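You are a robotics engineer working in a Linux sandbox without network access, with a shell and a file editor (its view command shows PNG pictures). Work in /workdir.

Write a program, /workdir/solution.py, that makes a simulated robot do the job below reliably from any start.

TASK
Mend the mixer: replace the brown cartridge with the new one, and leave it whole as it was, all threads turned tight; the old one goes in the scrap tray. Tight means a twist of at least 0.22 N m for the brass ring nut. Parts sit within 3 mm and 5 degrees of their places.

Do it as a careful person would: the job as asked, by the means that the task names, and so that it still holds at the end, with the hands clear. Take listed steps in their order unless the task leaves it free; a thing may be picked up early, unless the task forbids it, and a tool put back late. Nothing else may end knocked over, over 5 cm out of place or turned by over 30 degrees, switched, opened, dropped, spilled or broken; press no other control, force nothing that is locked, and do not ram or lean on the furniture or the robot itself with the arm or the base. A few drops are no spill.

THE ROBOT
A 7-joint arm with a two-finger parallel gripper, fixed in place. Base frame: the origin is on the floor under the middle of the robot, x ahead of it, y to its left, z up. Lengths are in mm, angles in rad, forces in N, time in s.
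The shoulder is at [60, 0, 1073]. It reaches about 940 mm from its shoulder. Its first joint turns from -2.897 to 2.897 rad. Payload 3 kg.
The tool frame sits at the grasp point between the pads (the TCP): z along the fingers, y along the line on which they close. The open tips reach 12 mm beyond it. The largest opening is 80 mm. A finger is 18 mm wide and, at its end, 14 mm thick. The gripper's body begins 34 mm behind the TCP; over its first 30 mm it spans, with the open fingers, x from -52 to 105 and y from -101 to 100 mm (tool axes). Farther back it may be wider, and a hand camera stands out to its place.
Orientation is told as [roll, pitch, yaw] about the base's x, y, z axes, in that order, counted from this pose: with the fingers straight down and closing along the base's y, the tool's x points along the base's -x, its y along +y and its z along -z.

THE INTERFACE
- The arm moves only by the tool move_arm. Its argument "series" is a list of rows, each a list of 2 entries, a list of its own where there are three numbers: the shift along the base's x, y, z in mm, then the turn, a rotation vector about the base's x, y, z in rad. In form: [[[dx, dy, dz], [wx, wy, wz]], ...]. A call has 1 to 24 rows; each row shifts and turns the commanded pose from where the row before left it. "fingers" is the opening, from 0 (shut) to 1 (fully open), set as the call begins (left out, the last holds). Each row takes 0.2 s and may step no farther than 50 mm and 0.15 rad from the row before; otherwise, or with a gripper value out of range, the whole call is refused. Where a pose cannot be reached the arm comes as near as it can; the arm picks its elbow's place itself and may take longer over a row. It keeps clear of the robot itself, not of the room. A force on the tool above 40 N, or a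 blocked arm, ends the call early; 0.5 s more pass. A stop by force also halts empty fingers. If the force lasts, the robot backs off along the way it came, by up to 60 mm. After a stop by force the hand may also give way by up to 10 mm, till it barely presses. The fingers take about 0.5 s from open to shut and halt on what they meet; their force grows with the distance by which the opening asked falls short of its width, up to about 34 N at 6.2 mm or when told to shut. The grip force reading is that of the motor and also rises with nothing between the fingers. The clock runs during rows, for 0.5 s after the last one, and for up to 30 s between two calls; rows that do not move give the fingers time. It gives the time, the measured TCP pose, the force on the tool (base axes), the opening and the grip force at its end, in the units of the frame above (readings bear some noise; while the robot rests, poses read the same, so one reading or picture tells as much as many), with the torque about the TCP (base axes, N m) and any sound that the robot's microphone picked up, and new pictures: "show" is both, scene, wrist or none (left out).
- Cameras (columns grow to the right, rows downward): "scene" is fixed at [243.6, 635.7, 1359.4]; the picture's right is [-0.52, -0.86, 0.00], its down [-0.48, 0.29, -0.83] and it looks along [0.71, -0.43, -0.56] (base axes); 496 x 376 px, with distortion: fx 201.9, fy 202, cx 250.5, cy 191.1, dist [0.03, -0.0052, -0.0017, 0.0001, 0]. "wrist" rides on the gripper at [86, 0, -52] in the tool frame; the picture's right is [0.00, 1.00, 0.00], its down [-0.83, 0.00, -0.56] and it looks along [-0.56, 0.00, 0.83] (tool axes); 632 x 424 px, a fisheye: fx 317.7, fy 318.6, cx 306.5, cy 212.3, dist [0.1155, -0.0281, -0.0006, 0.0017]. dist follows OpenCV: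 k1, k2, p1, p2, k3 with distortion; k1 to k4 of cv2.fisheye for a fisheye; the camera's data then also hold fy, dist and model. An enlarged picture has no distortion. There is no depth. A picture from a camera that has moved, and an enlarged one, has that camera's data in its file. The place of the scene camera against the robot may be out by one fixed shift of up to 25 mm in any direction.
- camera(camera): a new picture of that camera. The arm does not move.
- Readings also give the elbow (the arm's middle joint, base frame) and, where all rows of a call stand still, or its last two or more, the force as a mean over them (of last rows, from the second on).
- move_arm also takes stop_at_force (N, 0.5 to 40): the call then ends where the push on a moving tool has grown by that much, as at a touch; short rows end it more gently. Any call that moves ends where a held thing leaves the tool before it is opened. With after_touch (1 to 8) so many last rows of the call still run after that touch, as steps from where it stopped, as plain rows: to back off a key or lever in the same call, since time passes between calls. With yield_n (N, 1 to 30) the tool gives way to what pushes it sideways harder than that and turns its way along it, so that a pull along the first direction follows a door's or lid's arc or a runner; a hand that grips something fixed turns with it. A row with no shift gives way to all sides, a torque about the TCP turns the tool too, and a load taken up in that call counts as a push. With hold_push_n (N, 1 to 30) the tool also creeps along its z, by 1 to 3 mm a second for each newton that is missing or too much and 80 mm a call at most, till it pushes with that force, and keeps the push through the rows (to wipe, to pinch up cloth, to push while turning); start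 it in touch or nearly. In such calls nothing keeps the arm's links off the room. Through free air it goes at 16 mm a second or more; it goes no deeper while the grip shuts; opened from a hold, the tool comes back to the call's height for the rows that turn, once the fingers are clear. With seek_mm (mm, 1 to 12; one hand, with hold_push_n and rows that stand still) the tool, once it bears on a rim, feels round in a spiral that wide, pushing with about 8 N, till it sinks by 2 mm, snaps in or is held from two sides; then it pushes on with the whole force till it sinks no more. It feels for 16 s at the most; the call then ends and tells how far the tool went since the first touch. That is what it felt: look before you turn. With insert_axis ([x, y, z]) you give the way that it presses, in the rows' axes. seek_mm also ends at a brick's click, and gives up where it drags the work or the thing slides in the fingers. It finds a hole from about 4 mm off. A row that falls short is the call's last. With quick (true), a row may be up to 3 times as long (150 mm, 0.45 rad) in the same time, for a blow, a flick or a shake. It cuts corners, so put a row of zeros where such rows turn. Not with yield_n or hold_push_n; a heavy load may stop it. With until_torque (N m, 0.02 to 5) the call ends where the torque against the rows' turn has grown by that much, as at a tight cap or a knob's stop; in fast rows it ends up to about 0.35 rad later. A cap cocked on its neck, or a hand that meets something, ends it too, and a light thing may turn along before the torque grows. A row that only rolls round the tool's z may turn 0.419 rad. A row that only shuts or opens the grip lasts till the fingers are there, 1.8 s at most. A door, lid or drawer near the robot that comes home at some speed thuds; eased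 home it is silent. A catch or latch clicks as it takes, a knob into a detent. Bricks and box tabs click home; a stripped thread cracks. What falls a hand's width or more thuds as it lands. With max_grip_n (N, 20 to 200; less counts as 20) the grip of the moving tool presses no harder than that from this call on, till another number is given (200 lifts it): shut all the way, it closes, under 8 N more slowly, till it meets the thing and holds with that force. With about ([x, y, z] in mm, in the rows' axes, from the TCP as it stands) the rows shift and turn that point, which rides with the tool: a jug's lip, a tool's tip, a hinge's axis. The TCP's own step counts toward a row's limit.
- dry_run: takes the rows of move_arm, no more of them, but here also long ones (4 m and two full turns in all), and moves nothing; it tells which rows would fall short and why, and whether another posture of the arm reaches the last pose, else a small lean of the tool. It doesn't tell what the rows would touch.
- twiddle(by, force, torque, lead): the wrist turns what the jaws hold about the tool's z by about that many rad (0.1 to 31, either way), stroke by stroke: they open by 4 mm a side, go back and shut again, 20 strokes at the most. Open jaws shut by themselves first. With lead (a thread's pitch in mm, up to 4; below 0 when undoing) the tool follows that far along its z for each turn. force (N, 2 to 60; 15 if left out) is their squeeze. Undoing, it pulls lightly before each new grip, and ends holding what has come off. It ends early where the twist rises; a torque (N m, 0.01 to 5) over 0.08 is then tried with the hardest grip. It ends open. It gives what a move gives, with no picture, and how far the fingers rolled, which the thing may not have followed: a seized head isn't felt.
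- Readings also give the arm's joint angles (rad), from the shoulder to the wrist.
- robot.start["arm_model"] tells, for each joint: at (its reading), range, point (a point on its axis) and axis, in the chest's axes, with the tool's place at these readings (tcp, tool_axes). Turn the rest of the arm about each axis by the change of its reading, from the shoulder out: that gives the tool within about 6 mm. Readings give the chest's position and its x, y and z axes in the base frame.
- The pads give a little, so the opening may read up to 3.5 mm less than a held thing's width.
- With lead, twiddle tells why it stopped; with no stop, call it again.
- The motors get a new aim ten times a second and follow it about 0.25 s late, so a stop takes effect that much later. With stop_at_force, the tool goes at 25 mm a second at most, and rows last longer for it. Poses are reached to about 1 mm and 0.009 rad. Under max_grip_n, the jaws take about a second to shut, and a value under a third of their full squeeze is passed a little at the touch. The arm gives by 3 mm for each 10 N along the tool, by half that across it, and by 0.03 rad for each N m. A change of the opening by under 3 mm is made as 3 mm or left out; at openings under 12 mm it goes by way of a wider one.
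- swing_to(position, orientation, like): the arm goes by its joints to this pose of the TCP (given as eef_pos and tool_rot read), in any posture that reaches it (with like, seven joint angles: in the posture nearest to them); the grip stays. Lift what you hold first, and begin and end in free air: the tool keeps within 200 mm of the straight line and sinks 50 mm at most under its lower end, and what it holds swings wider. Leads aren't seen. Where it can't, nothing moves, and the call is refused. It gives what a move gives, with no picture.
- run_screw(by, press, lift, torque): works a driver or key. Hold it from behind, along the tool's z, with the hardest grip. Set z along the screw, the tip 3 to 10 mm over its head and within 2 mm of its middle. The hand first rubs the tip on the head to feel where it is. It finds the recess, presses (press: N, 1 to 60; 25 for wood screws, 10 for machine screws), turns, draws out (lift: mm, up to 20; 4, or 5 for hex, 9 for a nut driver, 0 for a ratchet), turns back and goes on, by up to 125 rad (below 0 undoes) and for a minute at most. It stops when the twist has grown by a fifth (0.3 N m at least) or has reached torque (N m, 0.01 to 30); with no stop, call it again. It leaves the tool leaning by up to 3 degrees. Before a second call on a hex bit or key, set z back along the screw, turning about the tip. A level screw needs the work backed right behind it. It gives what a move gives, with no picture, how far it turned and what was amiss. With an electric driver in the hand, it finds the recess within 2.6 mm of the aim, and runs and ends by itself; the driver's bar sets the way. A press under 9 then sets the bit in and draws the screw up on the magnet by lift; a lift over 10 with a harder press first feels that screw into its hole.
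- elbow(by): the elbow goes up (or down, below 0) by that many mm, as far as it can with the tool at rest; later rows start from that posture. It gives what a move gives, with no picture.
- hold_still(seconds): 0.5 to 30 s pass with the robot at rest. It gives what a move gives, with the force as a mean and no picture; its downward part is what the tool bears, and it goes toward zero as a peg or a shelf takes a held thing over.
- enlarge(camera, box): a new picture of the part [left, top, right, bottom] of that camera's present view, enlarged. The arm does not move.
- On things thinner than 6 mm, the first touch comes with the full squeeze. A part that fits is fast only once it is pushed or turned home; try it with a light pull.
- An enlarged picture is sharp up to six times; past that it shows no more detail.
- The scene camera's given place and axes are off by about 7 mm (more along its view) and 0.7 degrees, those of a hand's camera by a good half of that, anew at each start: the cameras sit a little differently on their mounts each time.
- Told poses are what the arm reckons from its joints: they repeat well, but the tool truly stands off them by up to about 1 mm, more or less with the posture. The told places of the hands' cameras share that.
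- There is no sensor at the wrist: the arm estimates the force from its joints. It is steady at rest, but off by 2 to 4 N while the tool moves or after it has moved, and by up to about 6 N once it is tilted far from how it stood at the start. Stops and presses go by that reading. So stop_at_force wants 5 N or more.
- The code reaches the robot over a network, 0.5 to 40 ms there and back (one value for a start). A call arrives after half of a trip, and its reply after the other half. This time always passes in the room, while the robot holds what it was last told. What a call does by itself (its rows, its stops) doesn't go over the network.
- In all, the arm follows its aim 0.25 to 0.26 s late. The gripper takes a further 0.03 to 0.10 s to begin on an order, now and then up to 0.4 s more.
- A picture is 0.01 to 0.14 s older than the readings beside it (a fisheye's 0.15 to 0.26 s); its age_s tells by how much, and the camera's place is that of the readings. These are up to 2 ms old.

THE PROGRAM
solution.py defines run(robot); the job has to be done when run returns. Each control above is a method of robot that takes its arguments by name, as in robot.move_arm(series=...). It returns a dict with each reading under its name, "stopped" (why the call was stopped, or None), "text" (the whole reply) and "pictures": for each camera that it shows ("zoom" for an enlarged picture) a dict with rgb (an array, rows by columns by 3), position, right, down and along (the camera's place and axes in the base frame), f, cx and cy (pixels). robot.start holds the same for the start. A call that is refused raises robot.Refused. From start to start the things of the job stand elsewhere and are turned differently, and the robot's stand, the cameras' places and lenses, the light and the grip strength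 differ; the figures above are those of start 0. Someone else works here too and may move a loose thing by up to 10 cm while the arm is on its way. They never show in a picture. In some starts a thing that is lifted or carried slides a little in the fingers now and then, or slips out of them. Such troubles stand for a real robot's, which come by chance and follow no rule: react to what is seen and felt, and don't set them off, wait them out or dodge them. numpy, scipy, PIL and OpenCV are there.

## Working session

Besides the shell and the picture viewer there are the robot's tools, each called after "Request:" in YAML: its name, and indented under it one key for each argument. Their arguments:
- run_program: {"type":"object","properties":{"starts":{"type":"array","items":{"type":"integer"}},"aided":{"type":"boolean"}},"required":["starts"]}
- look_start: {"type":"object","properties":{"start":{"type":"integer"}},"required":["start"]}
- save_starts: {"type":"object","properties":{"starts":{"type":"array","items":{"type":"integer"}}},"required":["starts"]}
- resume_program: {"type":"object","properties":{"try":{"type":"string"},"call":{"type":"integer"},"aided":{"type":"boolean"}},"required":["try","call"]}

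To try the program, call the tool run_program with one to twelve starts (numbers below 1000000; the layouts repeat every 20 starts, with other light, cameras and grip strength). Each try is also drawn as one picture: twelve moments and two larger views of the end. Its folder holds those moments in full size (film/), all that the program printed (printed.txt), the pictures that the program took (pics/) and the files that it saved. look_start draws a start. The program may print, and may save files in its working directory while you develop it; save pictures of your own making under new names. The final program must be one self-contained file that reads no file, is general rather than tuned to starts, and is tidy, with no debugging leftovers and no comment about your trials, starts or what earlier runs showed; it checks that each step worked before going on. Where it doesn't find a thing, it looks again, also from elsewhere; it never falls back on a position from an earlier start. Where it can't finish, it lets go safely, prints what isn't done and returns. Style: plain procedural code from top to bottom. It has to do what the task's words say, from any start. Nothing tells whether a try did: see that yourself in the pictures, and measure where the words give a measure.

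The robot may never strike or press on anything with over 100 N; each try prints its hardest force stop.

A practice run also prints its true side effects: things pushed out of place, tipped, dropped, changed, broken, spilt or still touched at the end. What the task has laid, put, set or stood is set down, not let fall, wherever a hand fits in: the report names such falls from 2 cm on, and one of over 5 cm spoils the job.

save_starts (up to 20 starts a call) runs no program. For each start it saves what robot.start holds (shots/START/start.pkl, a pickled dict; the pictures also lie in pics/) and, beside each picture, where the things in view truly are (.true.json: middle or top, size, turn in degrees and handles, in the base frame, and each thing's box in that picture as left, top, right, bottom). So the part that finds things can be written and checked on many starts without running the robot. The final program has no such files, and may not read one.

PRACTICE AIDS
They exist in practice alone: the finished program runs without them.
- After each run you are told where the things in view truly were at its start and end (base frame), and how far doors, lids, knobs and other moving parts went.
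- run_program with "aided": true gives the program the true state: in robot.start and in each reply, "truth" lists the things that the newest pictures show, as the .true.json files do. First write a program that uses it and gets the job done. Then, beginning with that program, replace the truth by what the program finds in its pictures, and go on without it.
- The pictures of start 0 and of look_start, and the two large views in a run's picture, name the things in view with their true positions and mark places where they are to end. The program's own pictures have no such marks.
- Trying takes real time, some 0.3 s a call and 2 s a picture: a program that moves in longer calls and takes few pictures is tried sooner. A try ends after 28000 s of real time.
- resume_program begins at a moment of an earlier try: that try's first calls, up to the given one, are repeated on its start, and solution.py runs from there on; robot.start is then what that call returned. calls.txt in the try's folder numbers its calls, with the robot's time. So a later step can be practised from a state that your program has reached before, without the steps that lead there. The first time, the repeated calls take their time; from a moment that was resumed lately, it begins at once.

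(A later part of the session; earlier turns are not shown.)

```bash
cd /workdir && cat src/40_survey.py src/50_locate.py
```

```text
# ---------------------------------------------------------------- finding the mixer

def white_balance(picture):
    """Gains that make the picture's darkest fifth, which is bench and finger pads, a plain grey."""
    pixels = cv2.blur(picture["rgb"].astype(np.float32), (3, 3)).reshape(-1, 3)
    grey = np.median(pixels[pixels.sum(1) <= np.percentile(pixels.sum(1), 20)], axis=0)
    return grey.mean() / grey


def blue_points(job, picture):
    """A point about an arm's length away in the direction of each blue patch, the largest patch first."""
    mask = cv2.morphologyEx(colour_mask(job, picture, "blue"), cv2.MORPH_CLOSE, np.ones((35, 35), np.uint8))
    patches = sorted(blobs(mask, 150), key=len, reverse=True)
    return [picture["frame"][:3, 3] + 480 * ray(picture, patch.mean(0)) for patch in patches]


def mixers_from_dots(job, picture):
    """Rough poses of the mixer: one for each red dot with a blue one beside it, as far off as their spacing says."""
    eye = picture["frame"][:3, 3]
    reds, blues = ([patch for patch in blobs(colour_mask(job, picture, colour), 12) if len(patch) < 900]
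                   for colour in ("red", "blue"))
    for red in reds:
        for blue in blues:
            left, right = (point_at_level(picture, patch.mean(0), eye[2] - 1) - eye for patch in (red, blue))
            drop = 2 * LANDMARKS[0, 1] / (np.linalg.norm(left - right) + 1e-9)
            if 100 < drop < 500 and 0.3 < len(red) / len(blue) < 3.3:
                yield pose(eye + drop * (left + right) / 2 - [0, 0, LANDMARKS[0, 2]],
                           np.arctan2(right[0] - left[0], left[1] - right[1]))


def landmark_sightings(job, picture, mixer, tolerance):
    """The dots and screws that the picture shows about where they are expected: (picture, point, pixel)."""
    blue = colour_mask(job, picture, "blue")
    screws = blobs(ndimage.binary_fill_holes(blue) > blue, 15)
    patches = [blobs(colour_mask(job, picture, "red"), 15), blobs(blue, 15)] + [screws] * 4
    sightings = []
    for point, pixel, depth, found in zip(LANDMARKS, *project(picture, transform(mixer, LANDMARKS)), patches):
        scale = depth / picture["f"]
        middles = [patch.mean(0) for patch in found if 3.5 < np.ptp(patch, axis=0).max() * scale < 11
                   and len(patch) > 0.6 * np.prod(np.ptp(patch, axis=0) + 1)]
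        sightings += [(picture, point, middle) for middle in middles if np.linalg.norm(middle - pixel) * scale < tolerance]
    return sightings


def adjust(sightings, mixer):
    """The mixer's pose and the camera's seat on its mount that explain the sightings, and the miss in mm."""
    def misses(x):
        place, mount, result = mixer @ pose(x[:3], x[3]), pose(x[4:7], *x[7:]), []
        for picture, point, pixel in sightings:
            expected, depth = project(dict(picture, frame=camera_pose(picture) @ mount), transform(place, point))
            result.append((expected - pixel) * depth / picture["f"])
        return np.r_[np.ravel(result), 0.2 * x[4:] / [5, 5, 10, 0.01, 0.01, 0.01]]

    x = least_squares(misses, np.zeros(10), x_scale="jac").x
    x = least_squares(misses, x, x_scale="jac", loss="cauchy", f_scale=0.4).x
    return mixer @ pose(x[:3], x[3]), pose(x[4:7], *x[7:]), np.median(abs(misses(x)[:-6]))


def measure_mixer(job, mixer, sightings):
    """Follow up a first sighting from several sides; if it holds, note the mixer's pose and the camera's seat."""
    mixer, mount, miss = adjust(sightings, mixer)
    overhead = pose([-60, 0, min(job.aim[2, 3] - mixer[2, 3], 330)])
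    for view in (overhead, pose([0, 0, 210], roll=0.35), pose([0, 0, 185], -1.3), pose([0, 0, 185], pitch=0.35),
                 pose([-40, 0, 185], pitch=-0.3), pose([0, 0, 185], roll=-0.35), pose([0, 0, 185], 1.3), pose([0, 0, 175])):
        if miss > 0.8 or not 300 < reach_to(job, mixer)[0] < 850:
            return False
        settle(job, mixer @ view)
        picture = look(job, transform(mixer, [0, 0, 75]), 90)
        seen = landmark_sightings(job, dict(picture, frame=camera_pose(picture) @ mount), mixer, 15)
        if view is overhead and len(seen) < 4:
            return False
        sightings += seen
        mixer, mount, miss = adjust(sightings, mixer)
    job.mixer, job.mount = mixer, mount
    return True


def find_mixer(job):
    """Look round from shoulder height until the mixer is found and measured."""
    job.white_balance = white_balance(job.lens)
    hints = [reach_to(job, pose(point))[1] for point in blue_points(job, job.lens)[:1]]
    for bearing in hints + [0.0, 0.5, 1.0, 1.5, 0.75, 0.25, -0.25, -0.75, -1.5, -1.0, -0.5]:
        station = pose(job.shoulder, bearing) @ pose([380, 0, -15])
        settle(job, station, fingers=1.0)
        for point in blue_points(job, look(job))[:3]:
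            settle(job, station)
            picture = look(job, point + [0, 0, 70], 150)
            for mixer in mixers_from_dots(job, picture):
                sightings = landmark_sightings(job, picture, mixer, 25)
                if len(sightings) >= 4 and measure_mixer(job, mixer, sightings):
                    return
    raise RuntimeError("the mixer was not found")


# ---------------------------------------------------------------- the bench and what stands on it

def map_points(job, height):
    """The base-frame points of the map's cells, at a height above the bench."""
    x, y = np.meshgrid(span(400, CELL), span(640, CELL))
    return transform(job.mixer, np.stack([x, y, 0 * x + height], -1))


def from_above(job, picture, image, height):
    """An image of that picture laid on the map as if all in it were at one height; 0 where the hand hides it."""
    points = map_points(job, height)
    pixels, depth = project(picture, points)
    eye, local = relative(picture["hand"], picture["frame"])[:3, 3], transform(np.linalg.inv(picture["hand"]), points)
    sight = local - eye
    _, y, z = np.moveaxis(eye + sight * ((-10 - eye[0]) / np.maximum(sight[..., 0], 1e-3))[..., None], -1, 0)
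    hidden = (depth < 1) | (z > 25) | (z > -28) & (abs(y) < 110) & (abs(y) > job.reading["opening"] / 2 - 8)
    return sample(image, np.where(hidden[..., None], -9, pixels))


def lookout(job, point, height, side=0):
    """Look at a point on the bench from in front of it and a height above, or from farther to one side."""
    back = 0.45 * height - 30
    hand = pose(point, yaw_of(job.mixer)) @ pose([-back, side, 0])
    distance, bearing = reach_to(job, hand)
    hand[:2, 3] -= max(distance - 690, 0) * np.array([np.cos(bearing), np.sin(bearing)])
    travel(job, hand, height)
    return look(job)


def bare_bench(picture):
    """1 where the picture shows bare bench: its largest stretch that is even and not much brighter than its middle."""
    image = np.log(cv2.GaussianBlur(picture["rgb"].astype(np.float32), (0, 0), 1.5).mean(2) + 10)
    slope = np.hypot(*np.gradient(image))
    even = slope < 0.01 + 2 * np.median(slope)
    for _ in range(2):
        columns, rows = max(blobs(ndimage.binary_opening(even, iterations=2), 1), key=len).T
        even &= image < np.median(image[rows, columns]) + 0.3
    bench = np.zeros(image.shape, np.uint8)
    bench[rows, columns] = 1
    return bench


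def map_bench(job):
    """Find the bare bench, the tray, the new cartridge and the leaflet, from three sides of the mixer."""
    pictures = [lookout(job, transform(job.mixer, [-60, 0, 0]), 300, side) for side in (220, 0, -220)]
    job.bare = np.max([from_above(job, picture, bare_bench(picture), 0) for picture in pictures], axis=0)
    front = int(np.median(job.bare.argmax(axis=1)))
    job.bare[:, :front] = 0
    job.table = cv2.fillConvexPoly(0 * job.bare, cv2.convexHull(cv2.findNonZero(job.bare)), 1)
    trays = [tray for tray in (tray_in(job, picture) for picture in pictures[::-1]) if tray]
    job.tray = trays[0] if trays else find_tray(job)
    covered = ndimage.binary_opening(job.table > job.bare, np.ones((17, 17)))
    cells = map_points(job, 0)
    job.under_leaflet = cells[covered & (span(400, CELL) > 70) & (distances(cells, obstacles(job)) > 60), :2]
    guesses = [guess for picture in pictures for guess in part_candidates(job, picture, "new cartridge")]
    job.places["new cartridge"] = guesses[0] if guesses else None
    locate(job, "new cartridge")
    points = cells[covered > ndimage.binary_erosion(covered)]
    points = points[distances(points[:, :2], obstacles(job)[:, :2]) > 35]
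    job.leaflet = np.vstack([points + job.mixer[:3, :3] @ [LEAFLET_SLOPE, 0, 1] * height
                             for height in range(10, 270, 25)])


def tray_in(job, picture):
    """The tray's pose and half its length and width, if the picture shows the whole of it."""
    green = colour_mask(job, picture, "green")
    footprint = from_above(job, picture, green, 0) & from_above(job, picture, green, TRAY_HEIGHT) & job.table
    for patch in blobs(ndimage.binary_closing(footprint, iterations=2), 300):
        middle, size, degrees = cv2.minAreaRect(map_points(job, 0)[patch[:, 1], patch[:, 0], :2].astype(np.float32))
        if 95 < min(size) < 125 and 115 < max(size) < 145:
            return pose([*middle, job.mixer[2, 3]], np.radians(degrees)), np.array(size) / 2 + 2
    return None


def find_tray(job):
    """Look for the tray where it last stood, then all over the bench."""
    point = (job.tray[0] if job.tray else job.mixer)[:3, 3]
    for height, side in ((TRAVEL + 15, 0), (260, 0), (280, -150), (280, 150), (300, -350), (300, 350)):
        tray = tray_in(job, lookout(job, point, height, side))
        if tray:
            return tray
    raise RuntimeError("the scrap tray was not found")


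# ---------------------------------------------------------------- finding the parts

def is_on_mixer(job, place):
    x, y, z = relative(job.mixer, place)[:3, 3]
    return np.hypot(x, y) < 15 and z > 30


def is_in_tray(job, place):
    tray, half = job.tray
    return np.all(abs(relative(tray, place)[:2, 3]) < half - 10)


def is_by_leaflet(job, place):
    return distances(place[None, :2, 3], job.under_leaflet)[0] < 10


def part_candidates(job, picture, name):
    """Places on the bench where the picture shows something like the part, the likeliest first."""
    part = PARTS[name]
    mask = colour_mask(job, picture, part["colour"])
    if part["colour"] == "chrome":
        grey = cv2.cvtColor(picture["rgb"], cv2.COLOR_RGB2GRAY)
        mask &= cv2.blur(grey, (3, 3)) > 1.3 * cv2.medianBlur(grey, 91)
    height = middle_of(part)[2]
    mask = from_above(job, picture, mask * beside_mixer(job, picture, name), height)
    mask &= ndimage.binary_erosion(job.table, iterations=3)
    points = map_points(job, 0)
    others = obstacles(job, but=name, with_tray=False)
    middles = [points[patch[:, 1], patch[:, 0]].mean(0) for patch in blobs(ndimage.binary_closing(mask), 10) if len(patch) < 350]
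    last = (job.mixer if job.places.get(name) is None else job.places[name])[:3, 3]
    middles.sort(key=lambda middle: np.linalg.norm(middle - last) + 300 * (distances(middle[None, :2], others[:, :2])[0] < 18))
    places = [pose(middle, yaw_of(job.mixer)) for middle in middles]
    return [place for place in places if reach_to(job, place)[0] < 900 and not is_by_leaflet(job, place)]


def resting(part, roll, pitch):
    """The part's pose when it lies at that roll and pitch with its middle above the origin."""
    turned = pose([0, 0, 0], 0, pitch, roll)
    lowest = transform(turned, surface_points(part))[:, 2].min()
    return pose([*-transform(turned, middle_of(part))[:2], -lowest]) @ turned


def ways_to_lie(job, name, guess, reach):
    """For each way in which the part can rest about the guess: its shape, a pose, and the changes to try."""
    part = dict(PARTS[name], boxes=[])
    all_round = span(np.pi, 0.1)
    yaws = {"ring": span(np.pi / 16, np.pi / 32), "lever": all_round}.get(name, [0])
    if is_on_mixer(job, guess):
        if "cartridge" in name:
            part = dict(part, profile=[(0, 26), (17.5, 26)] + part["profile"][4:], rims=[2, 3, 5, 6])
        yaws = span(0.1, 0.1) if name == "lever" else yaws
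        yield part, job.homes[name], grid(span(5, 1), span(5, 1), np.arange(-1, 33), yaw=yaws), [0.3, 0.3, 20, 0.01, 0.01]
        return
    middle = transform(guess, middle_of(part))
    on_plate = np.all(abs(relative(job.mixer, pose(middle))[:2, 3]) < PLATE_CORNER[:2])
    height = PLATE_CORNER[2] if on_plate else TRAY_FLOOR if is_in_tray(job, pose(middle)) else 0
    floor = pose([*middle[:2], job.mixer[2, 3] + height], yaw_of(guess))
    for fall in [None] + part["falls"]:
        turns = yaws if fall in (None, UPSIDE_DOWN) else all_round
        shifts = span(reach, 1 if len(turns) * reach < 700 else 2)
        shape = dict(part, rims=part["rims"] + part["inner_rims"]) if fall else part
        yield shape, floor @ resting(part, *fall) if fall else floor, grid(shifts, shifts, yaw=turns), [50, 50, 0, 0, 0]


def beside_mixer(job, picture, name):
    """1 where the picture shows neither the mixer's body, nor its spout, nor another part on it."""
    mask = np.ones(picture["rgb"].shape[:2], np.uint8)
    shapes = [transform(job.mixer, surface_points(shape)) for shape in (BODY, SPOUT)]
    shapes += [points_of(job, other) for other, place in job.places.items()
               if other != name and place is not None and is_on_mixer(job, place)]
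    for points in shapes:
        cv2.fillConvexPoly(mask, cv2.convexHull(project(picture, points)[0].astype(np.int32)), 0)
    return mask


def inspect(job, name, guess, rough=False):
    """The part's pose if an enlarged picture shows it about the guess, else None."""
    reach = (44 if name == "lever" else 25) if rough else 15 if is_on_mixer(job, guess) else 10
    picture = look(job, transform(guess, middle_of(PARTS[name])), reach + (65 if name == "lever" else 35))
    if not is_on_mixer(job, guess):
        picture["heeded"] = beside_mixer(job, picture, name)
    fits = []
    for shape, start, search, spread in ways_to_lie(job, name, guess, reach):
        turning = [10 * search[:, 5].any()]
        fits.append((*fit_part(picture, shape, start, search, spread + turning), shape, turning))
        if fits[-1][1] > 0.6:
            break
    else:
        askew = grid(span(6, 2), span(6, 2), span(8, 4), span(0.4, 0.1), span(0.4, 0.1))
        for place, _, shape, turning in fits.copy():
            place, match = fit_part(picture, shape, place, askew, [9, 9, 9, 0.3, 0.3] + turning)
            fits.append((place, match - 0.08, shape, turning))
    floor = (job.homes[name] if is_on_mixer(job, guess) else job.mixer)[2, 3]
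    for place, match, shape, _ in sorted(fits, key=lambda fit: -fit[1]):
        if transform(place, surface_points(PARTS[name]))[:, 2].min() > floor - 3 and not is_by_leaflet(job, place):
            return place if match > 0.36 and colour_share(job, picture, shape, place) > 0.3 else None
    return None


def inspect_from_above(job, name, guess, rough=False):
    """Inspect a place from a side on which the mixer does not hide it; a fallen part must show alike from another."""
    x, y, _ = relative(job.mixer, guess)[:3, 3]
    heading = yaw_of(job.mixer)
    if np.hypot(x, y) < 100 and not is_on_mixer(job, guess):
        heading += np.clip(np.arctan2(-y, -x), -1.5, 1.5)
    travel(job, within_reach(job, pose(guess[:3, 3], heading)), fingers=1.0)
    place = inspect(job, name, guess, rough)
    if place is None or is_upright(place):
        return place
    for turn in (1.1, -1.1):
        travel(job, within_reach(job, pose(place[:3, 3], heading + turn)))
        again = inspect(job, name, guess if is_on_mixer(job, guess) else place)
        if again is None:
            continue
        change, middle = relative(place, again), middle_of(PARTS[name])
        if is_upright(again) or change[2, 2] > 0.97 and np.linalg.norm(transform(change, middle) - middle) < 6:
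            return again
    return None


def likely_places(job, name):
    """Where a lost part may be: what shows of its colour near its last place and all over the bench, then by the mixer."""
    last = job.mixer if job.places[name] is None else job.places[name]
    for point, height, side in ((last, 260, 0), (job.mixer, 280, 160), (job.mixer, 280, -160),
                                (job.mixer, 300, 380), (job.mixer, 300, -380)):
        yield from part_candidates(job, lookout(job, point[:3, 3], height, side), name)[:3]
    around = [job.mixer @ pose([0, 0, 0], turn) @ pose([58, 0, 0]) for turn in span(2.6, 0.74)]
    yield from sorted(around, key=lambda guess: np.linalg.norm(guess[:2, 3] - last[:2, 3]))


def search_for(job, name):
    tried = []
    for guess in likely_places(job, name):
        if all(np.linalg.norm(guess[:2, 3] - other[:2, 3]) > 12 for other in tried):
            tried.append(guess)
            place = inspect_from_above(job, name, guess, rough=True)
            if place is not None:
                return place
    return None


def locate(job, name):
    """Look where the part was last, search for it if it is gone, and note where it is."""
    open_to(job, 80)
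    slipped = job.slipped_at is not None
    if slipped:
        below = pose([*job.slipped_at[:2, 3], job.mixer[2, 3]], yaw_of(job.slipped_at))
        job.places[name] = job.homes[name] if is_on_mixer(job, job.slipped_at) else below
        job.slipped_at = None
    place = None if job.places[name] is None else inspect_from_above(job, name, job.places[name], slipped)
    if place is None:
        place = search_for(job, name)
    if place is None and (name != "new cartridge" or job.bore_is_free):
        place = inspect_from_above(job, name, job.homes[name])
    if place is None:
        raise RuntimeError(f"the {name} was not found")
    job.places[name] = place
    return place


def find_key(job, place):
    """The standing cartridge's pose with its true yaw, from how key and stem show from three sides."""
    yaws = span(np.pi, 0.02)[:-1]
    scores = np.zeros(len(yaws))
    key_and_stem = dict(CARTRIDGE, rims=[])
    for side in (-1.2, 0, 1.2):
        travel(job, within_reach(job, pose(place[:3, 3], reach_to(job, place)[1] + side) @ pose([-30, 0, 0])))
        picture = look(job, transform(place, [0, 0, 30]), 42)
        place = fit_part(picture, dict(CARTRIDGE, boxes=[]), place, grid(span(2, 1), span(2, 1)), [5, 5, 0, 0, 0, 0])[0]
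        field = blurred_lines(picture, edge_lines(picture), place, 0.4)
        for index, yaw in enumerate(yaws):
            turned = pose(place[:3, 3], yaw)
            edges = visible_edges(key_and_stem, relative(turned, picture["frame"])[:3, 3])
            scores[index] += (edge_match(picture, field, edges, turned[None])[0] - 0.15) * edges.shape[1]
    return pose(place[:3, 3], yaws[scores.argmax()])


def pose_in_hand(job, name, yaw):
    """How the held part, gripped at that yaw against the hand, sits in it now."""
    part = PARTS[name]
    nominal = pose([0, 0, -part["grip"]])
    hand = hand_pose(job.reading)
    picture = look(job, transform(hand @ nominal, middle_of(part)), 50)
    yaws = yaw + {"ring": span(np.pi / 16, np.pi / 32), "lever": span(0.1, 0.05)}.get(name, np.zeros(1))
    search = grid(x=span(8, 1), z=span(8, 1), pitch=span(0.24, 0.06), yaw=yaws)
    spread = [3, 0.5, 3, 0.01, 0.04, 10 if name in ("ring", "lever") else 0]
    place, match = fit_part(picture, dict(part, boxes=[]), hand @ nominal, search, spread)
    return relative(hand, place) if match > 0.25 else nominal @ pose([0, 0, 0], yaw)


# ---------------------------------------------------------------- keeping clear

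def distances(points, others):
    """For each point, how far the nearest of the others is."""
    return KDTree(others).query(points)[0]


def points_along(bars):
    return np.concatenate([np.linspace(start, end, int(np.linalg.norm(np.subtract(end, start)) / 8) + 2)
                           for start, end in bars])


def surface_points(part):
    angles, profile = np.linspace(0, 2 * np.pi, 16, endpoint=False), part.get("profile", [])
    groups = [np.stack([radius * np.cos(angles), radius * np.sin(angles), 0 * angles + height], -1)
              for ends in zip(profile, profile[1:]) for radius, height in points_along([ends])]
    if "handle" in part:
        root, tip, flat, rounding = map(np.array, part["handle"])
        offsets = [side * (flat + [0, rounding, 0]) + [0, 0, up * rounding] for side in (-1, 0, 1) for up in (-1, 1)]
        groups.append(points_along((root + offset, tip + offset) for offset in offsets))
    groups += [list(product(*(points_along([ends]) for ends in zip(*box)))) for box in part.get("boxes", [])]
    return np.vstack(groups)


def points_of(job, name):
    return transform(job.places[name], surface_points(PARTS[name]))


def obstacles(job, but=None, with_tray=True):
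    """Points on everything known to stand on the bench, but for one part."""
    groups = [job.leaflet] + [transform(job.mixer, surface_points(shape)) for shape in (BODY, SPOUT, PLATE)]
    groups += [points_of(job, name) for name, place in job.places.items() if name != but and place is not None]
    if with_tray:
        tray, half = job.tray
        groups.append(transform(tray, points_along(box_bars([*-half, 0], [*half, TRAY_HEIGHT]))))
    return np.vstack(groups)


def clearance(hand, opening, points):
    """How far the fingers and the body of the opened hand stay from the points; below 0 they strike one."""
    local = transform(np.linalg.inv(hand), points)
    local[:, 1] = abs(local[:, 1])
    boxes = [((-10, opening / 2, start), (10, opening / 2 + thickness, 34)) for start, thickness in FINGER]
    gaps = np.array([np.maximum(low - local, local - high) for low, high in boxes + [PALM]])
    return (np.linalg.norm(gaps.clip(0), axis=2) + gaps.max(axis=2).clip(None, 0)).min(initial=99)


def within_reach(job, hand):
    """The pose drawn back towards the robot where it lies too far out."""
    distance, bearing = reach_to(job, hand)
    return pose(-max(distance - 740, 0) * np.array([np.cos(bearing), np.sin(bearing), 0])) @ hand


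def room_for(job, hand, opening, others):
    """The clearance of a grip; none beyond the wrist's range or where the same grip has missed before."""
    missed = any(np.linalg.norm(relative(hand, other)[:3, 3]) < 6 and abs(relative(hand, other)[1, 1]) > 0.93
                 for other in job.missed_grips)
    return clearance(hand, opening, others) if -1.95 < wrist_turn(job, hand) < 3.5 and not missed else -99


def first_in_reach(job, choices):
    """The first of the choices, each led by a pose of the hand, at which the arm can stand; or None."""
    near = (choice for choice in choices if reach_to(job, drawn_back(choice[0], 210))[0] < 830)
    return next((choice for choice in islice(near, 80) if can_reach(job, choice[0])), None)


def choose_grip(job, name, place):
    """The hand's pose for taking an upright part, clear of all else and little turned; None if it is hemmed in."""
    part, others = PARTS[name], obstacles(job, but=name)
    if is_on_mixer(job, place):
        return raised(levelled(place), part["grip"])
    if "cartridge" in name:
        turns = np.pi / 2 * np.array([0, -1, 1] if name == "new cartridge" else [0, -1, 1, 2])
    else:
        turns = span(0.7, 0.1) if name == "lever" else span(np.pi, np.pi / 16)
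    hands = [levelled(place) @ pose([0, 0, part["grip"]], turn) for turn in turns]
    rooms = [room_for(job, hand, part["width"] + PLAY, others) for hand in hands]
    merits = [min(room, 15) - 3 * abs(yaw_of(relative(job.mixer, hand))) - 99 * (room < 3)
              for hand, room in zip(hands, rooms)]
    return hands[np.argmax(merits)] if max(rooms) >= 3 else None


def righting_lean(part, held):
    """The hand's lean at which the held part comes nearest to upright and will rest so, and its tilt then."""
    slant = np.arctan2(held[0, 2], held[2, 2])
    for goal in (0, np.pi / 2, -np.pi / 2, np.pi):
        lean = np.clip(wrap(goal - slant), *LEANS)
        if abs(wrap(lean + slant - goal)) < (0.1 if goal else part["steady"]):
            break
    return lean, abs(wrap(lean + slant))


def fingertip_depth(lean):
    return 12 * np.cos(lean) + 9 * abs(np.sin(lean))


def choose_leaning_grip(job, name):
    """A free pose of the hand, and the width there, at which the part can be turned far towards upright; or None."""
    part, place, others = PARTS[name], job.places[name], obstacles(job, but=name)
    own = points_of(job, name)
    headings = [turn for turn in span(np.pi, np.pi / 32) if abs([-np.sin(turn), np.cos(turn), 0] @ place[:3, 2]) < 0.06]
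    if name == "lever" and place[2, 2] < -0.7:
        headings = yaw_of(place) + np.array([-np.pi / 2, np.pi / 2])
    choices = []
    for (rank, (height, width)), heading, lean in product(enumerate(part["waists"]), headings, np.linspace(*LEANS, 11)):
        hand = pose(transform(place, [0, 0, height]), heading, lean)
        hand[2, 3] = max(hand[2, 3], own[:, 2].min() + fingertip_depth(lean) + 2)
        room = clearance(hand, width + PLAY / 2, own)
        if room > 1:
            room = min(room, room_for(job, hand, width + PLAY / 2, others))
        if room > 1:
            tilt = righting_lean(part, relative(hand, place))[1]
            cost = 4 * tilt + rank + abs(lean) + 0.3 * abs(wrist_turn(job, hand)) - 0.9 * min(room, 5)
            choices.append((cost, hand, width))
    return first_in_reach(job, [choice[1:] for choice in sorted(choices, key=lambda choice: choice[0])])


def ways_out(job, name, others):
    """Frames at a part's middle whose x points where it has not been pushed yet, the roomiest direction first."""
    own, middle = points_of(job, name), transform(job.places[name], middle_of(PARTS[name]))
    walls = KDTree(np.vstack([others[others[:, 2] > own[:, 2].min() + 2], map_points(job, 0)[job.table == 0]]))

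    def merit(way):
        room = np.array([walls.query(own + along * way[:3, 0])[0].min() for along in range(8, 70, 8)])
        return np.sqrt(room.clip(0, 70)).mean() - 0.02 * max(reach_to(job, way @ pose([45, 0, 0]))[0] - 640, 0)

    ways = [pose([*middle[:2], 0], turn) for turn in span(np.pi, np.pi / 8)[1:]]
    return [way for way in sorted(ways, key=merit, reverse=True)[:11] if not any(
        np.linalg.norm(relative(way, other)[:3, 3]) < 12 and relative(way, other)[0, 0] > 0.8 for other in job.pushes)]


def free_pushes(job, name):
    """Poses of the shut hand beside a hemmed-in part, each with the way along which it can push it."""
    own, others = points_of(job, name), obstacles(job, but=name)
    others = others[distances(others, own) < 260]
    low, high = own[:, 2].min(), own[:, 2].max()
    tips = [tip for tip in (low + 3, low + 7.5, (low + 2 * high) / 3) if tip < high - 2]
    for way, aside, tip, lean, heading in product(ways_out(job, name, others), (0, -7, 7, -14, 14, -21, 21), tips,
                                                  (0, -0.3, 0.3, -0.6, 0.6, 0.9), span(np.pi, np.pi / 8)[1:]):
        midway = way @ pose([-15, aside, tip + fingertip_depth(lean)], heading, lean)
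        if room_for(job, midway, 0, others) > 1:
            hands = [pose(along * way[:3, 0]) @ midway for along in range(-90, 50, 5)]
            gaps = np.array([clearance(hand, 0, own) for hand in hands])
            first = np.argmax(gaps < 3)
            path = hands[first - 1:first + 9:3]
            if first and gaps.min() < -4 and all(room_for(job, hand, 0, others) > 1 for hand in path):
                yield path[0], way


def choose_spot(job, name, leans=()):
    """A place on the bench near the mixer and off the edge, with room for the part and the hand, also at those leans."""
    part, others, cells = PARTS[name], obstacles(job, but=name), map_points(job, 0)
    outline = surface_points(part)[::5]
    to_edge = ndimage.distance_transform_edt(np.pad(job.table, 1))[1:-1, 1:-1] * CELL
    nearest_other = KDTree(np.vstack([others, cells[job.bare == 0]])[:, :2])
    costs = np.linalg.norm(cells - job.mixer[:3, 3], axis=2) + (6 if leans else 2) * np.maximum(125 - to_edge, 0)
    points = cells[::4, ::4].reshape(-1, 3)[np.argsort(costs[::4, ::4], axis=None)]
    for margin in (1.0, 0.6, 0.3):
        for point in points:
            spot = pose(point, yaw_of(job.mixer))
            distance, bearing = reach_to(job, spot)
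            if not 330 < distance < 780 - 60 * margin:
                continue
            if nearest_other.query(transform(spot, outline)[:, :2])[0].min() < 45 * margin:
                continue
            hands = [raised(spot, part["grip"])]
            hands += [pose(point, bearing + np.pi / 2) @ pose([back * np.sign(lean), 0, 20], 0, lean)
                      for lean in leans for back in (0, 40)]
            if all(clearance(hand, part["width"] + PLAY, others) > 15 * margin for hand in hands):
                return spot
    raise RuntimeError(f"there is no room on the bench for the {name}")


def choose_tray_spot(job, held):
    """The pose in the tray for the held cartridge: in its middle, or nearer and leaning if that is out of reach."""
    tray, half = job.tray
    others = obstacles(job, but="old cartridge")
    bearing = reach_to(job, tray)[1]
    towards = -np.array([np.cos(bearing), np.sin(bearing), 0])
    farthest = np.min((half - 30) / (abs(towards @ tray[:3, :2]) + 1e-6))
    for inwards, lean in ((0, 0), (1, 0), (1, 0.1), (1, 0.2), (1, 0.3), (1, 0.45)):
        point = tray[:3, 3] + towards * farthest * inwards + [0, 0, TRAY_FLOOR + 17 * lean]
        hands = [pose(point, bearing, -lean) @ pose([0, 0, 0], turn) @ pose(-held[:3, 3]) for turn in (0, 0.5, -0.5, 1, -1)]
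        hand = max(hands, key=lambda hand: min(clearance(hand, CARTRIDGE["width"] + PLAY, others), 12))
        if reach_to(job, hand @ pose([0, 0, 210]))[0] < 775:
            break
    return hand @ held
```

```bash
cd /workdir && cat src/60_work.py
```

```text
# ---------------------------------------------------------------- handling the parts

def shut(job):
    move(job, job.aim, still=5, fingers=0.0, max_grip_n=100)
    return holds(job)


def approach(job, hand, opening):
    """Bring the fingers, opened that wide, to stand ready before a pose; tell whether they got there."""
    travel(job, drawn_back(hand, 40), fingers=opening / 80)
    return settle(job, drawn_back(hand, 40), step=25 if is_upright(hand) else 10)


def grip(job, name, hand, width, play=PLAY):
    """Bring the open fingers down round a part of that width and shut them; tell whether they hold it."""
    job.load, job.width, job.play = name, width, play
    if approach(job, hand, width + play) and move(job, hand, step=5, still=1, stop_at_force=12) and shut(job):
        return True
    job.missed_grips.append(hand)
    return False


def lift(job, slow_part):
    return move(job, drawn_back(job.aim, slow_part), step=3) and rise(job) and holds(job)


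def let_go(job, level=False):
    """Take the push off, open the fingers and rise; leaning fingers first draw back along themselves, or level."""
    if job.reading["force"][2] > 6:
        move(job, raised(job.aim, job.reading["force"][2] / 2.5), step=5)
    open_to(job, job.width + job.play)
    if not is_upright(job.aim):
        way = job.aim[:3, 2] * [1, 1, not level]
        move(job, pose(40 * way / np.linalg.norm(way)) @ job.aim, step=5)
    rise(job)


def set_down(job, name, spot, held):
    """Lower the held part on to a spot until it touches, and let go; tell whether it rests there."""
    hand, rests = spot @ np.linalg.inv(held), False
    if holds(job):
        settle(job, raised(hand, 16), step=25)
    if holds(job):
        job.places[name] = spot
        if move(job, raised(hand, -12), step=2.5, stop_at_force=7) and holds(job):
            raise RuntimeError(f"there is nothing to stand the {name} on")
        rests = holds(job) and abs(job.aim[2, 3] - hand[2, 3]) < 6
    let_go(job, level=name == "lever")
    return rests


def push_out(job, name):
    """Push a part that cannot be gripped into the open with the shut fingers."""
    choice = first_in_reach(job, free_pushes(job, name))
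    if choice is None:
        raise RuntimeError(f"the {name} lies where the hand cannot get at it")
    hand, way = choice
    job.pushes.append(way)
    if approach(job, hand, 0) and move(job, hand, step=5, still=1, stop_at_force=10):
        move(job, pose(45 * way[:3, 0]) @ hand, step=4, stop_at_force=12)
        job.places[name] = pose(0.85 * (job.aim[:3, 3] - hand[:3, 3])) @ job.places[name]
        move(job, pose(-4 * way[:3, 0]) @ job.aim, step=4)
    move(job, drawn_back(job.aim, 40), step=8)
    rise(job)


def set_right(job, name):
    """Move a fallen or hemmed-in part into the open, and turn it towards upright as far as the hand can lean."""
    part, choice = PARTS[name], choose_leaning_grip(job, name)
    if choice is None:
        push_out(job, name)
        return
    held = relative(choice[0], job.places[name])
    if not (grip(job, name, *choice, PLAY / 2) and lift(job, 30)):
        let_go(job)
        return
    lean, tilt = righting_lean(part, held)
    point = choose_spot(job, name, [lean] if tilt < part["steady"] else LEANS)
    spot = pose(point[:3, 3], reach_to(job, point)[1] + np.pi / 2, lean) @ held
    spot = raised(spot, point[2, 3] - transform(spot, surface_points(part))[:, 2].min())
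    travel(job, spot @ np.linalg.inv(held))
    set_down(job, name, spot, held)


def check_neighbours(job, name):
    """Look again at the loose parts that lie close to this one, as it may have pushed them."""
    for other, place in job.places.items():
        if other != name and not is_on_mixer(job, place):
            if distances(points_of(job, name), points_of(job, other)).min() < 20:
                locate(job, other)


def pick_up(job, name):
    """Lift the upright part and return its yaw against the hand; None if that failed or it had to be set right."""
    check_neighbours(job, name)
    part, place = PARTS[name], job.places[name]
    on_mixer = is_on_mixer(job, place)
    if "cartridge" in name and is_upright(place) and not on_mixer:
        place = find_key(job, place)
    hand = choose_grip(job, name, place) if is_upright(place) else None
    if hand is None:
        set_right(job, name)
        return None
    taken = unscrew_nut(job) if name == "nut" and on_mixer else grip(job, name, hand, part["width"])
    if taken and lift(job, 28 if on_mixer else 12):
        yaw = wrap(yaw_of(place) - yaw_of(hand))
        return 0.0 if not part["symmetry"] else yaw if abs(yaw) < 1.7 else wrap(yaw, 2 * np.pi / part["symmetry"])
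    let_go(job)
    return None


def park(job, name, yaw):
    """Stand the held part on a free spot of the bench; tell whether that worked."""
    spot = choose_spot(job, name)
    if name != "lever":
        spot = spot @ pose([0, 0, 0], yaw)
    travel(job, spot @ pose([0, 0, 0], -yaw))
    return holds(job) and set_down(job, name, spot, pose_in_hand(job, name, yaw))


def regrip_nut(job, turn, rise_of_nut):
    """Open, swing the hand to that turn against the mixer, and grip the nut again."""
    hand = job.homes["nut"] @ pose([0, 0, PARTS["nut"]["grip"] + rise_of_nut], turn)
    open_to(job, job.width + job.play)
    settle(job, hand)
    return shut(job)


def turn_nut(job, angle, speed, shift=0.0, **options):
    """Turn the held nut about the mixer's axis, following its thread and shifted along it."""
    screw = pose([0, 0, angle / (2 * np.pi) * THREAD_PITCH + shift], angle)
    return move(job, job.mixer @ screw @ relative(job.mixer, job.aim), turn=speed, **options)


def unscrew_nut(job):
    """Undo the nut stroke by stroke, under a light pull, until it comes away in the fingers."""
    height = max(job.places["nut"][2, 3] - job.homes["nut"][2, 3], 0)
    hand = job.homes["nut"] @ pose([0, 0, PARTS["nut"]["grip"] + height], -STROKE)
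    if not grip(job, "nut", hand, PARTS["nut"]["width"]):
        return False
    for _ in range(16):
        move(job, raised(job.aim, 3.5), step=2)
        turn_nut(job, 2 * STROKE, 0.1)
        if not holds(job):
            return False
        height = min(height + STROKE / np.pi * THREAD_PITCH, 4.5)
        if job.reading["force"][2] > -4 and move(job, raised(job.aim, 10), step=2, stop_at_force=10):
            return True
        if not regrip_nut(job, -STROKE, height):
            return False
    raise RuntimeError("the nut does not come off")


def tighten_nut(job):
    """Screw the nut that rests on the thread down until it is tight; tell whether it got so."""
    move(job, raised(job.aim, -2), step=2)
    turned = 0.0
    while turned < 12 * np.pi:
        before = wrap(yaw_of(job.aim) - yaw_of(job.mixer))
        if before < 0.3 - STROKE:
            if not regrip_nut(job, STROKE, max(3 - turned / (2 * np.pi) * THREAD_PITCH, 0)):
                return False
            move(job, raised(job.aim, -1.5), step=2)
            continue
        if not turn_nut(job, -STROKE - before, 0.1 if turned < 4 * np.pi else 0.05, until_torque=0.25):
            for _ in range(8):
                if job.reading["torque"][2] > TIGHT:
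                    return holds(job)
                turn_nut(job, -0.03, 0.03, still=1)
        turned += before - wrap(yaw_of(job.aim) - yaw_of(job.mixer))
    return False


def lower_into_place(job, name, yaw):
    """Lower the held part on to its seat, a little aside if it catches; return the hand's height for the seat, or None."""
    home = job.homes[name]
    for x, y in ((0, 0), (0, 0), (1, 0), (-1, 0), (0, 1), (0, -1), (2, 0), (-2, 0)):
        travel(job, home @ pose([0, 0, 0], -yaw))
        if not holds(job):
            return None
        job.places[name] = home
        hand = home @ np.linalg.inv(pose_in_hand(job, name, yaw)) @ pose([x, y, 0])
        if settle(job, raised(hand, 33), step=15) and settle(job, raised(hand, 30)):
            move(job, raised(hand, -5), step=2.5, stop_at_force=9)
        if not holds(job):
            return None
        if job.reading["eef_pos"][2] - hand[2, 3] < PARTS[name]["slack"]:
            return hand[2, 3]
    return None


def press_home(job, name, height):
    """Push the held part down until it snaps in or bears firmly; tell whether it reached its seat."""
    for _ in range(20):
        if "snap" in job.heard or job.reading["force"][2] > 31:
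            break
        move(job, raised(job.aim, -2), step=1)
    return holds(job) and ("snap" in job.heard or job.reading["eef_pos"][2] - height < 2)


def install(job, name, yaw):
    """Bring the held part to the mixer and make it fast there; tell whether it felt right."""
    job.heard = ""
    height = lower_into_place(job, name, yaw)
    if height is None:
        if rise(job) and holds(job):
            park(job, name, yaw)
        return False
    seated = tighten_nut(job) if name == "nut" else name == "ring" or press_home(job, name, height)
    let_go(job)
    return seated


# ---------------------------------------------------------------- the steps of the job

def survey(job, _):
    find_mixer(job)
    job.homes = {name: raised(job.mixer, part["seat"]) for name, part in PARTS.items()}
    job.places = {name: job.homes[name] for name in COVERS + ["old cartridge"]}
    map_bench(job)


def take_off(job, name):
    if name == "ring":
        job.homes[name] = job.homes[name] @ pose([0, 0, 0], yaw_of(relative(job.mixer, locate(job, name))))
        job.places[name] = job.homes[name]
    for _ in range(TRIES):
        yaw = pick_up(job, name)
        if yaw is not None and park(job, name, yaw):
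            return
        place = locate(job, name)
        if is_upright(place) and not is_on_mixer(job, place) and not is_in_tray(job, place):
            return
    raise RuntimeError(f"the {name} does not come off")


def scrap(job, name):
    for attempt in range(TRIES):
        yaw, was_set_down = pick_up(job, name), False
        if yaw is not None:
            job.bore_is_free = True
            job.tray = find_tray(job)
            if holds(job):
                held = pose_in_hand(job, name, yaw)
                spot = choose_tray_spot(job, held)
                travel(job, spot @ np.linalg.inv(held))
                was_set_down = set_down(job, name, spot, held)
                job.tray = find_tray(job)
        if is_in_tray(job, locate(job, name)) and (was_set_down or attempt > 3):
            return
    raise RuntimeError(f"the {name} is not in the tray")


def put_on(job, name):
    locate(job, name)
    for _ in range(TRIES):
        yaw = pick_up(job, name)
        felt_right = yaw is not None and install(job, name, yaw)
        offset = relative(job.homes[name], locate(job, name))[:3, 3]
        if felt_right and np.linalg.norm(offset) < 2.5:
            return
    raise RuntimeError(f"the {name} does not go home")


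def give_up(job):
    """Stand what is held on the bench if that can be done, and leave the hand open and clear."""
    try:
        if holds(job) and rise(job, stop_at_force=15):
            park(job, job.load, 0.0)
    except Exception:
        move(job, raised(job.aim, job.mixer[2, 3] + 14 - job.aim[2, 3]), step=5, stop_at_force=7)
    open_to(job, 80)
    if job.mixer is not None:
        rise(job)


def run(robot):
    start = robot.start
    lens = dict(start["pictures"]["wrist"], frame=camera_pose(start["pictures"]["wrist"]))
    job = SimpleNamespace(
        robot=robot, reading=start, aim=hand_pose(start), heard="", lens=lens, mount=np.eye(4),
        camera_in_hand=relative(hand_pose(start), lens["frame"]),
        shoulder=np.add(start["chest position"], start["arm_model"]["point"][0]),
        mixer=None, tray=None, leaflet=np.empty((0, 3)), places={}, bore_is_free=False,
        load=None, width=np.inf, play=PLAY, slipped_at=None, missed_grips=[], pushes=[])
    steps = ([(survey, "bench")] + [(take_off, name) for name in COVERS] + [(scrap, "old cartridge")]
             + [(put_on, name) for name in ["new cartridge"] + COVERS[::-1]])
    for index, (step, name) in enumerate(steps):
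        try:
            step(job, name)
        except Exception as trouble:
            give_up(job)
            left = ", ".join(f"{step.__name__.replace('_', ' ')} the {name}" for step, name in steps[index:])
            print(f"Stopped because {trouble}. Not done: {left}.")
            return
    settle(job, raised(job.aim, 60))
    print("The mixer is mended and the old cartridge is in the scrap tray.")
```

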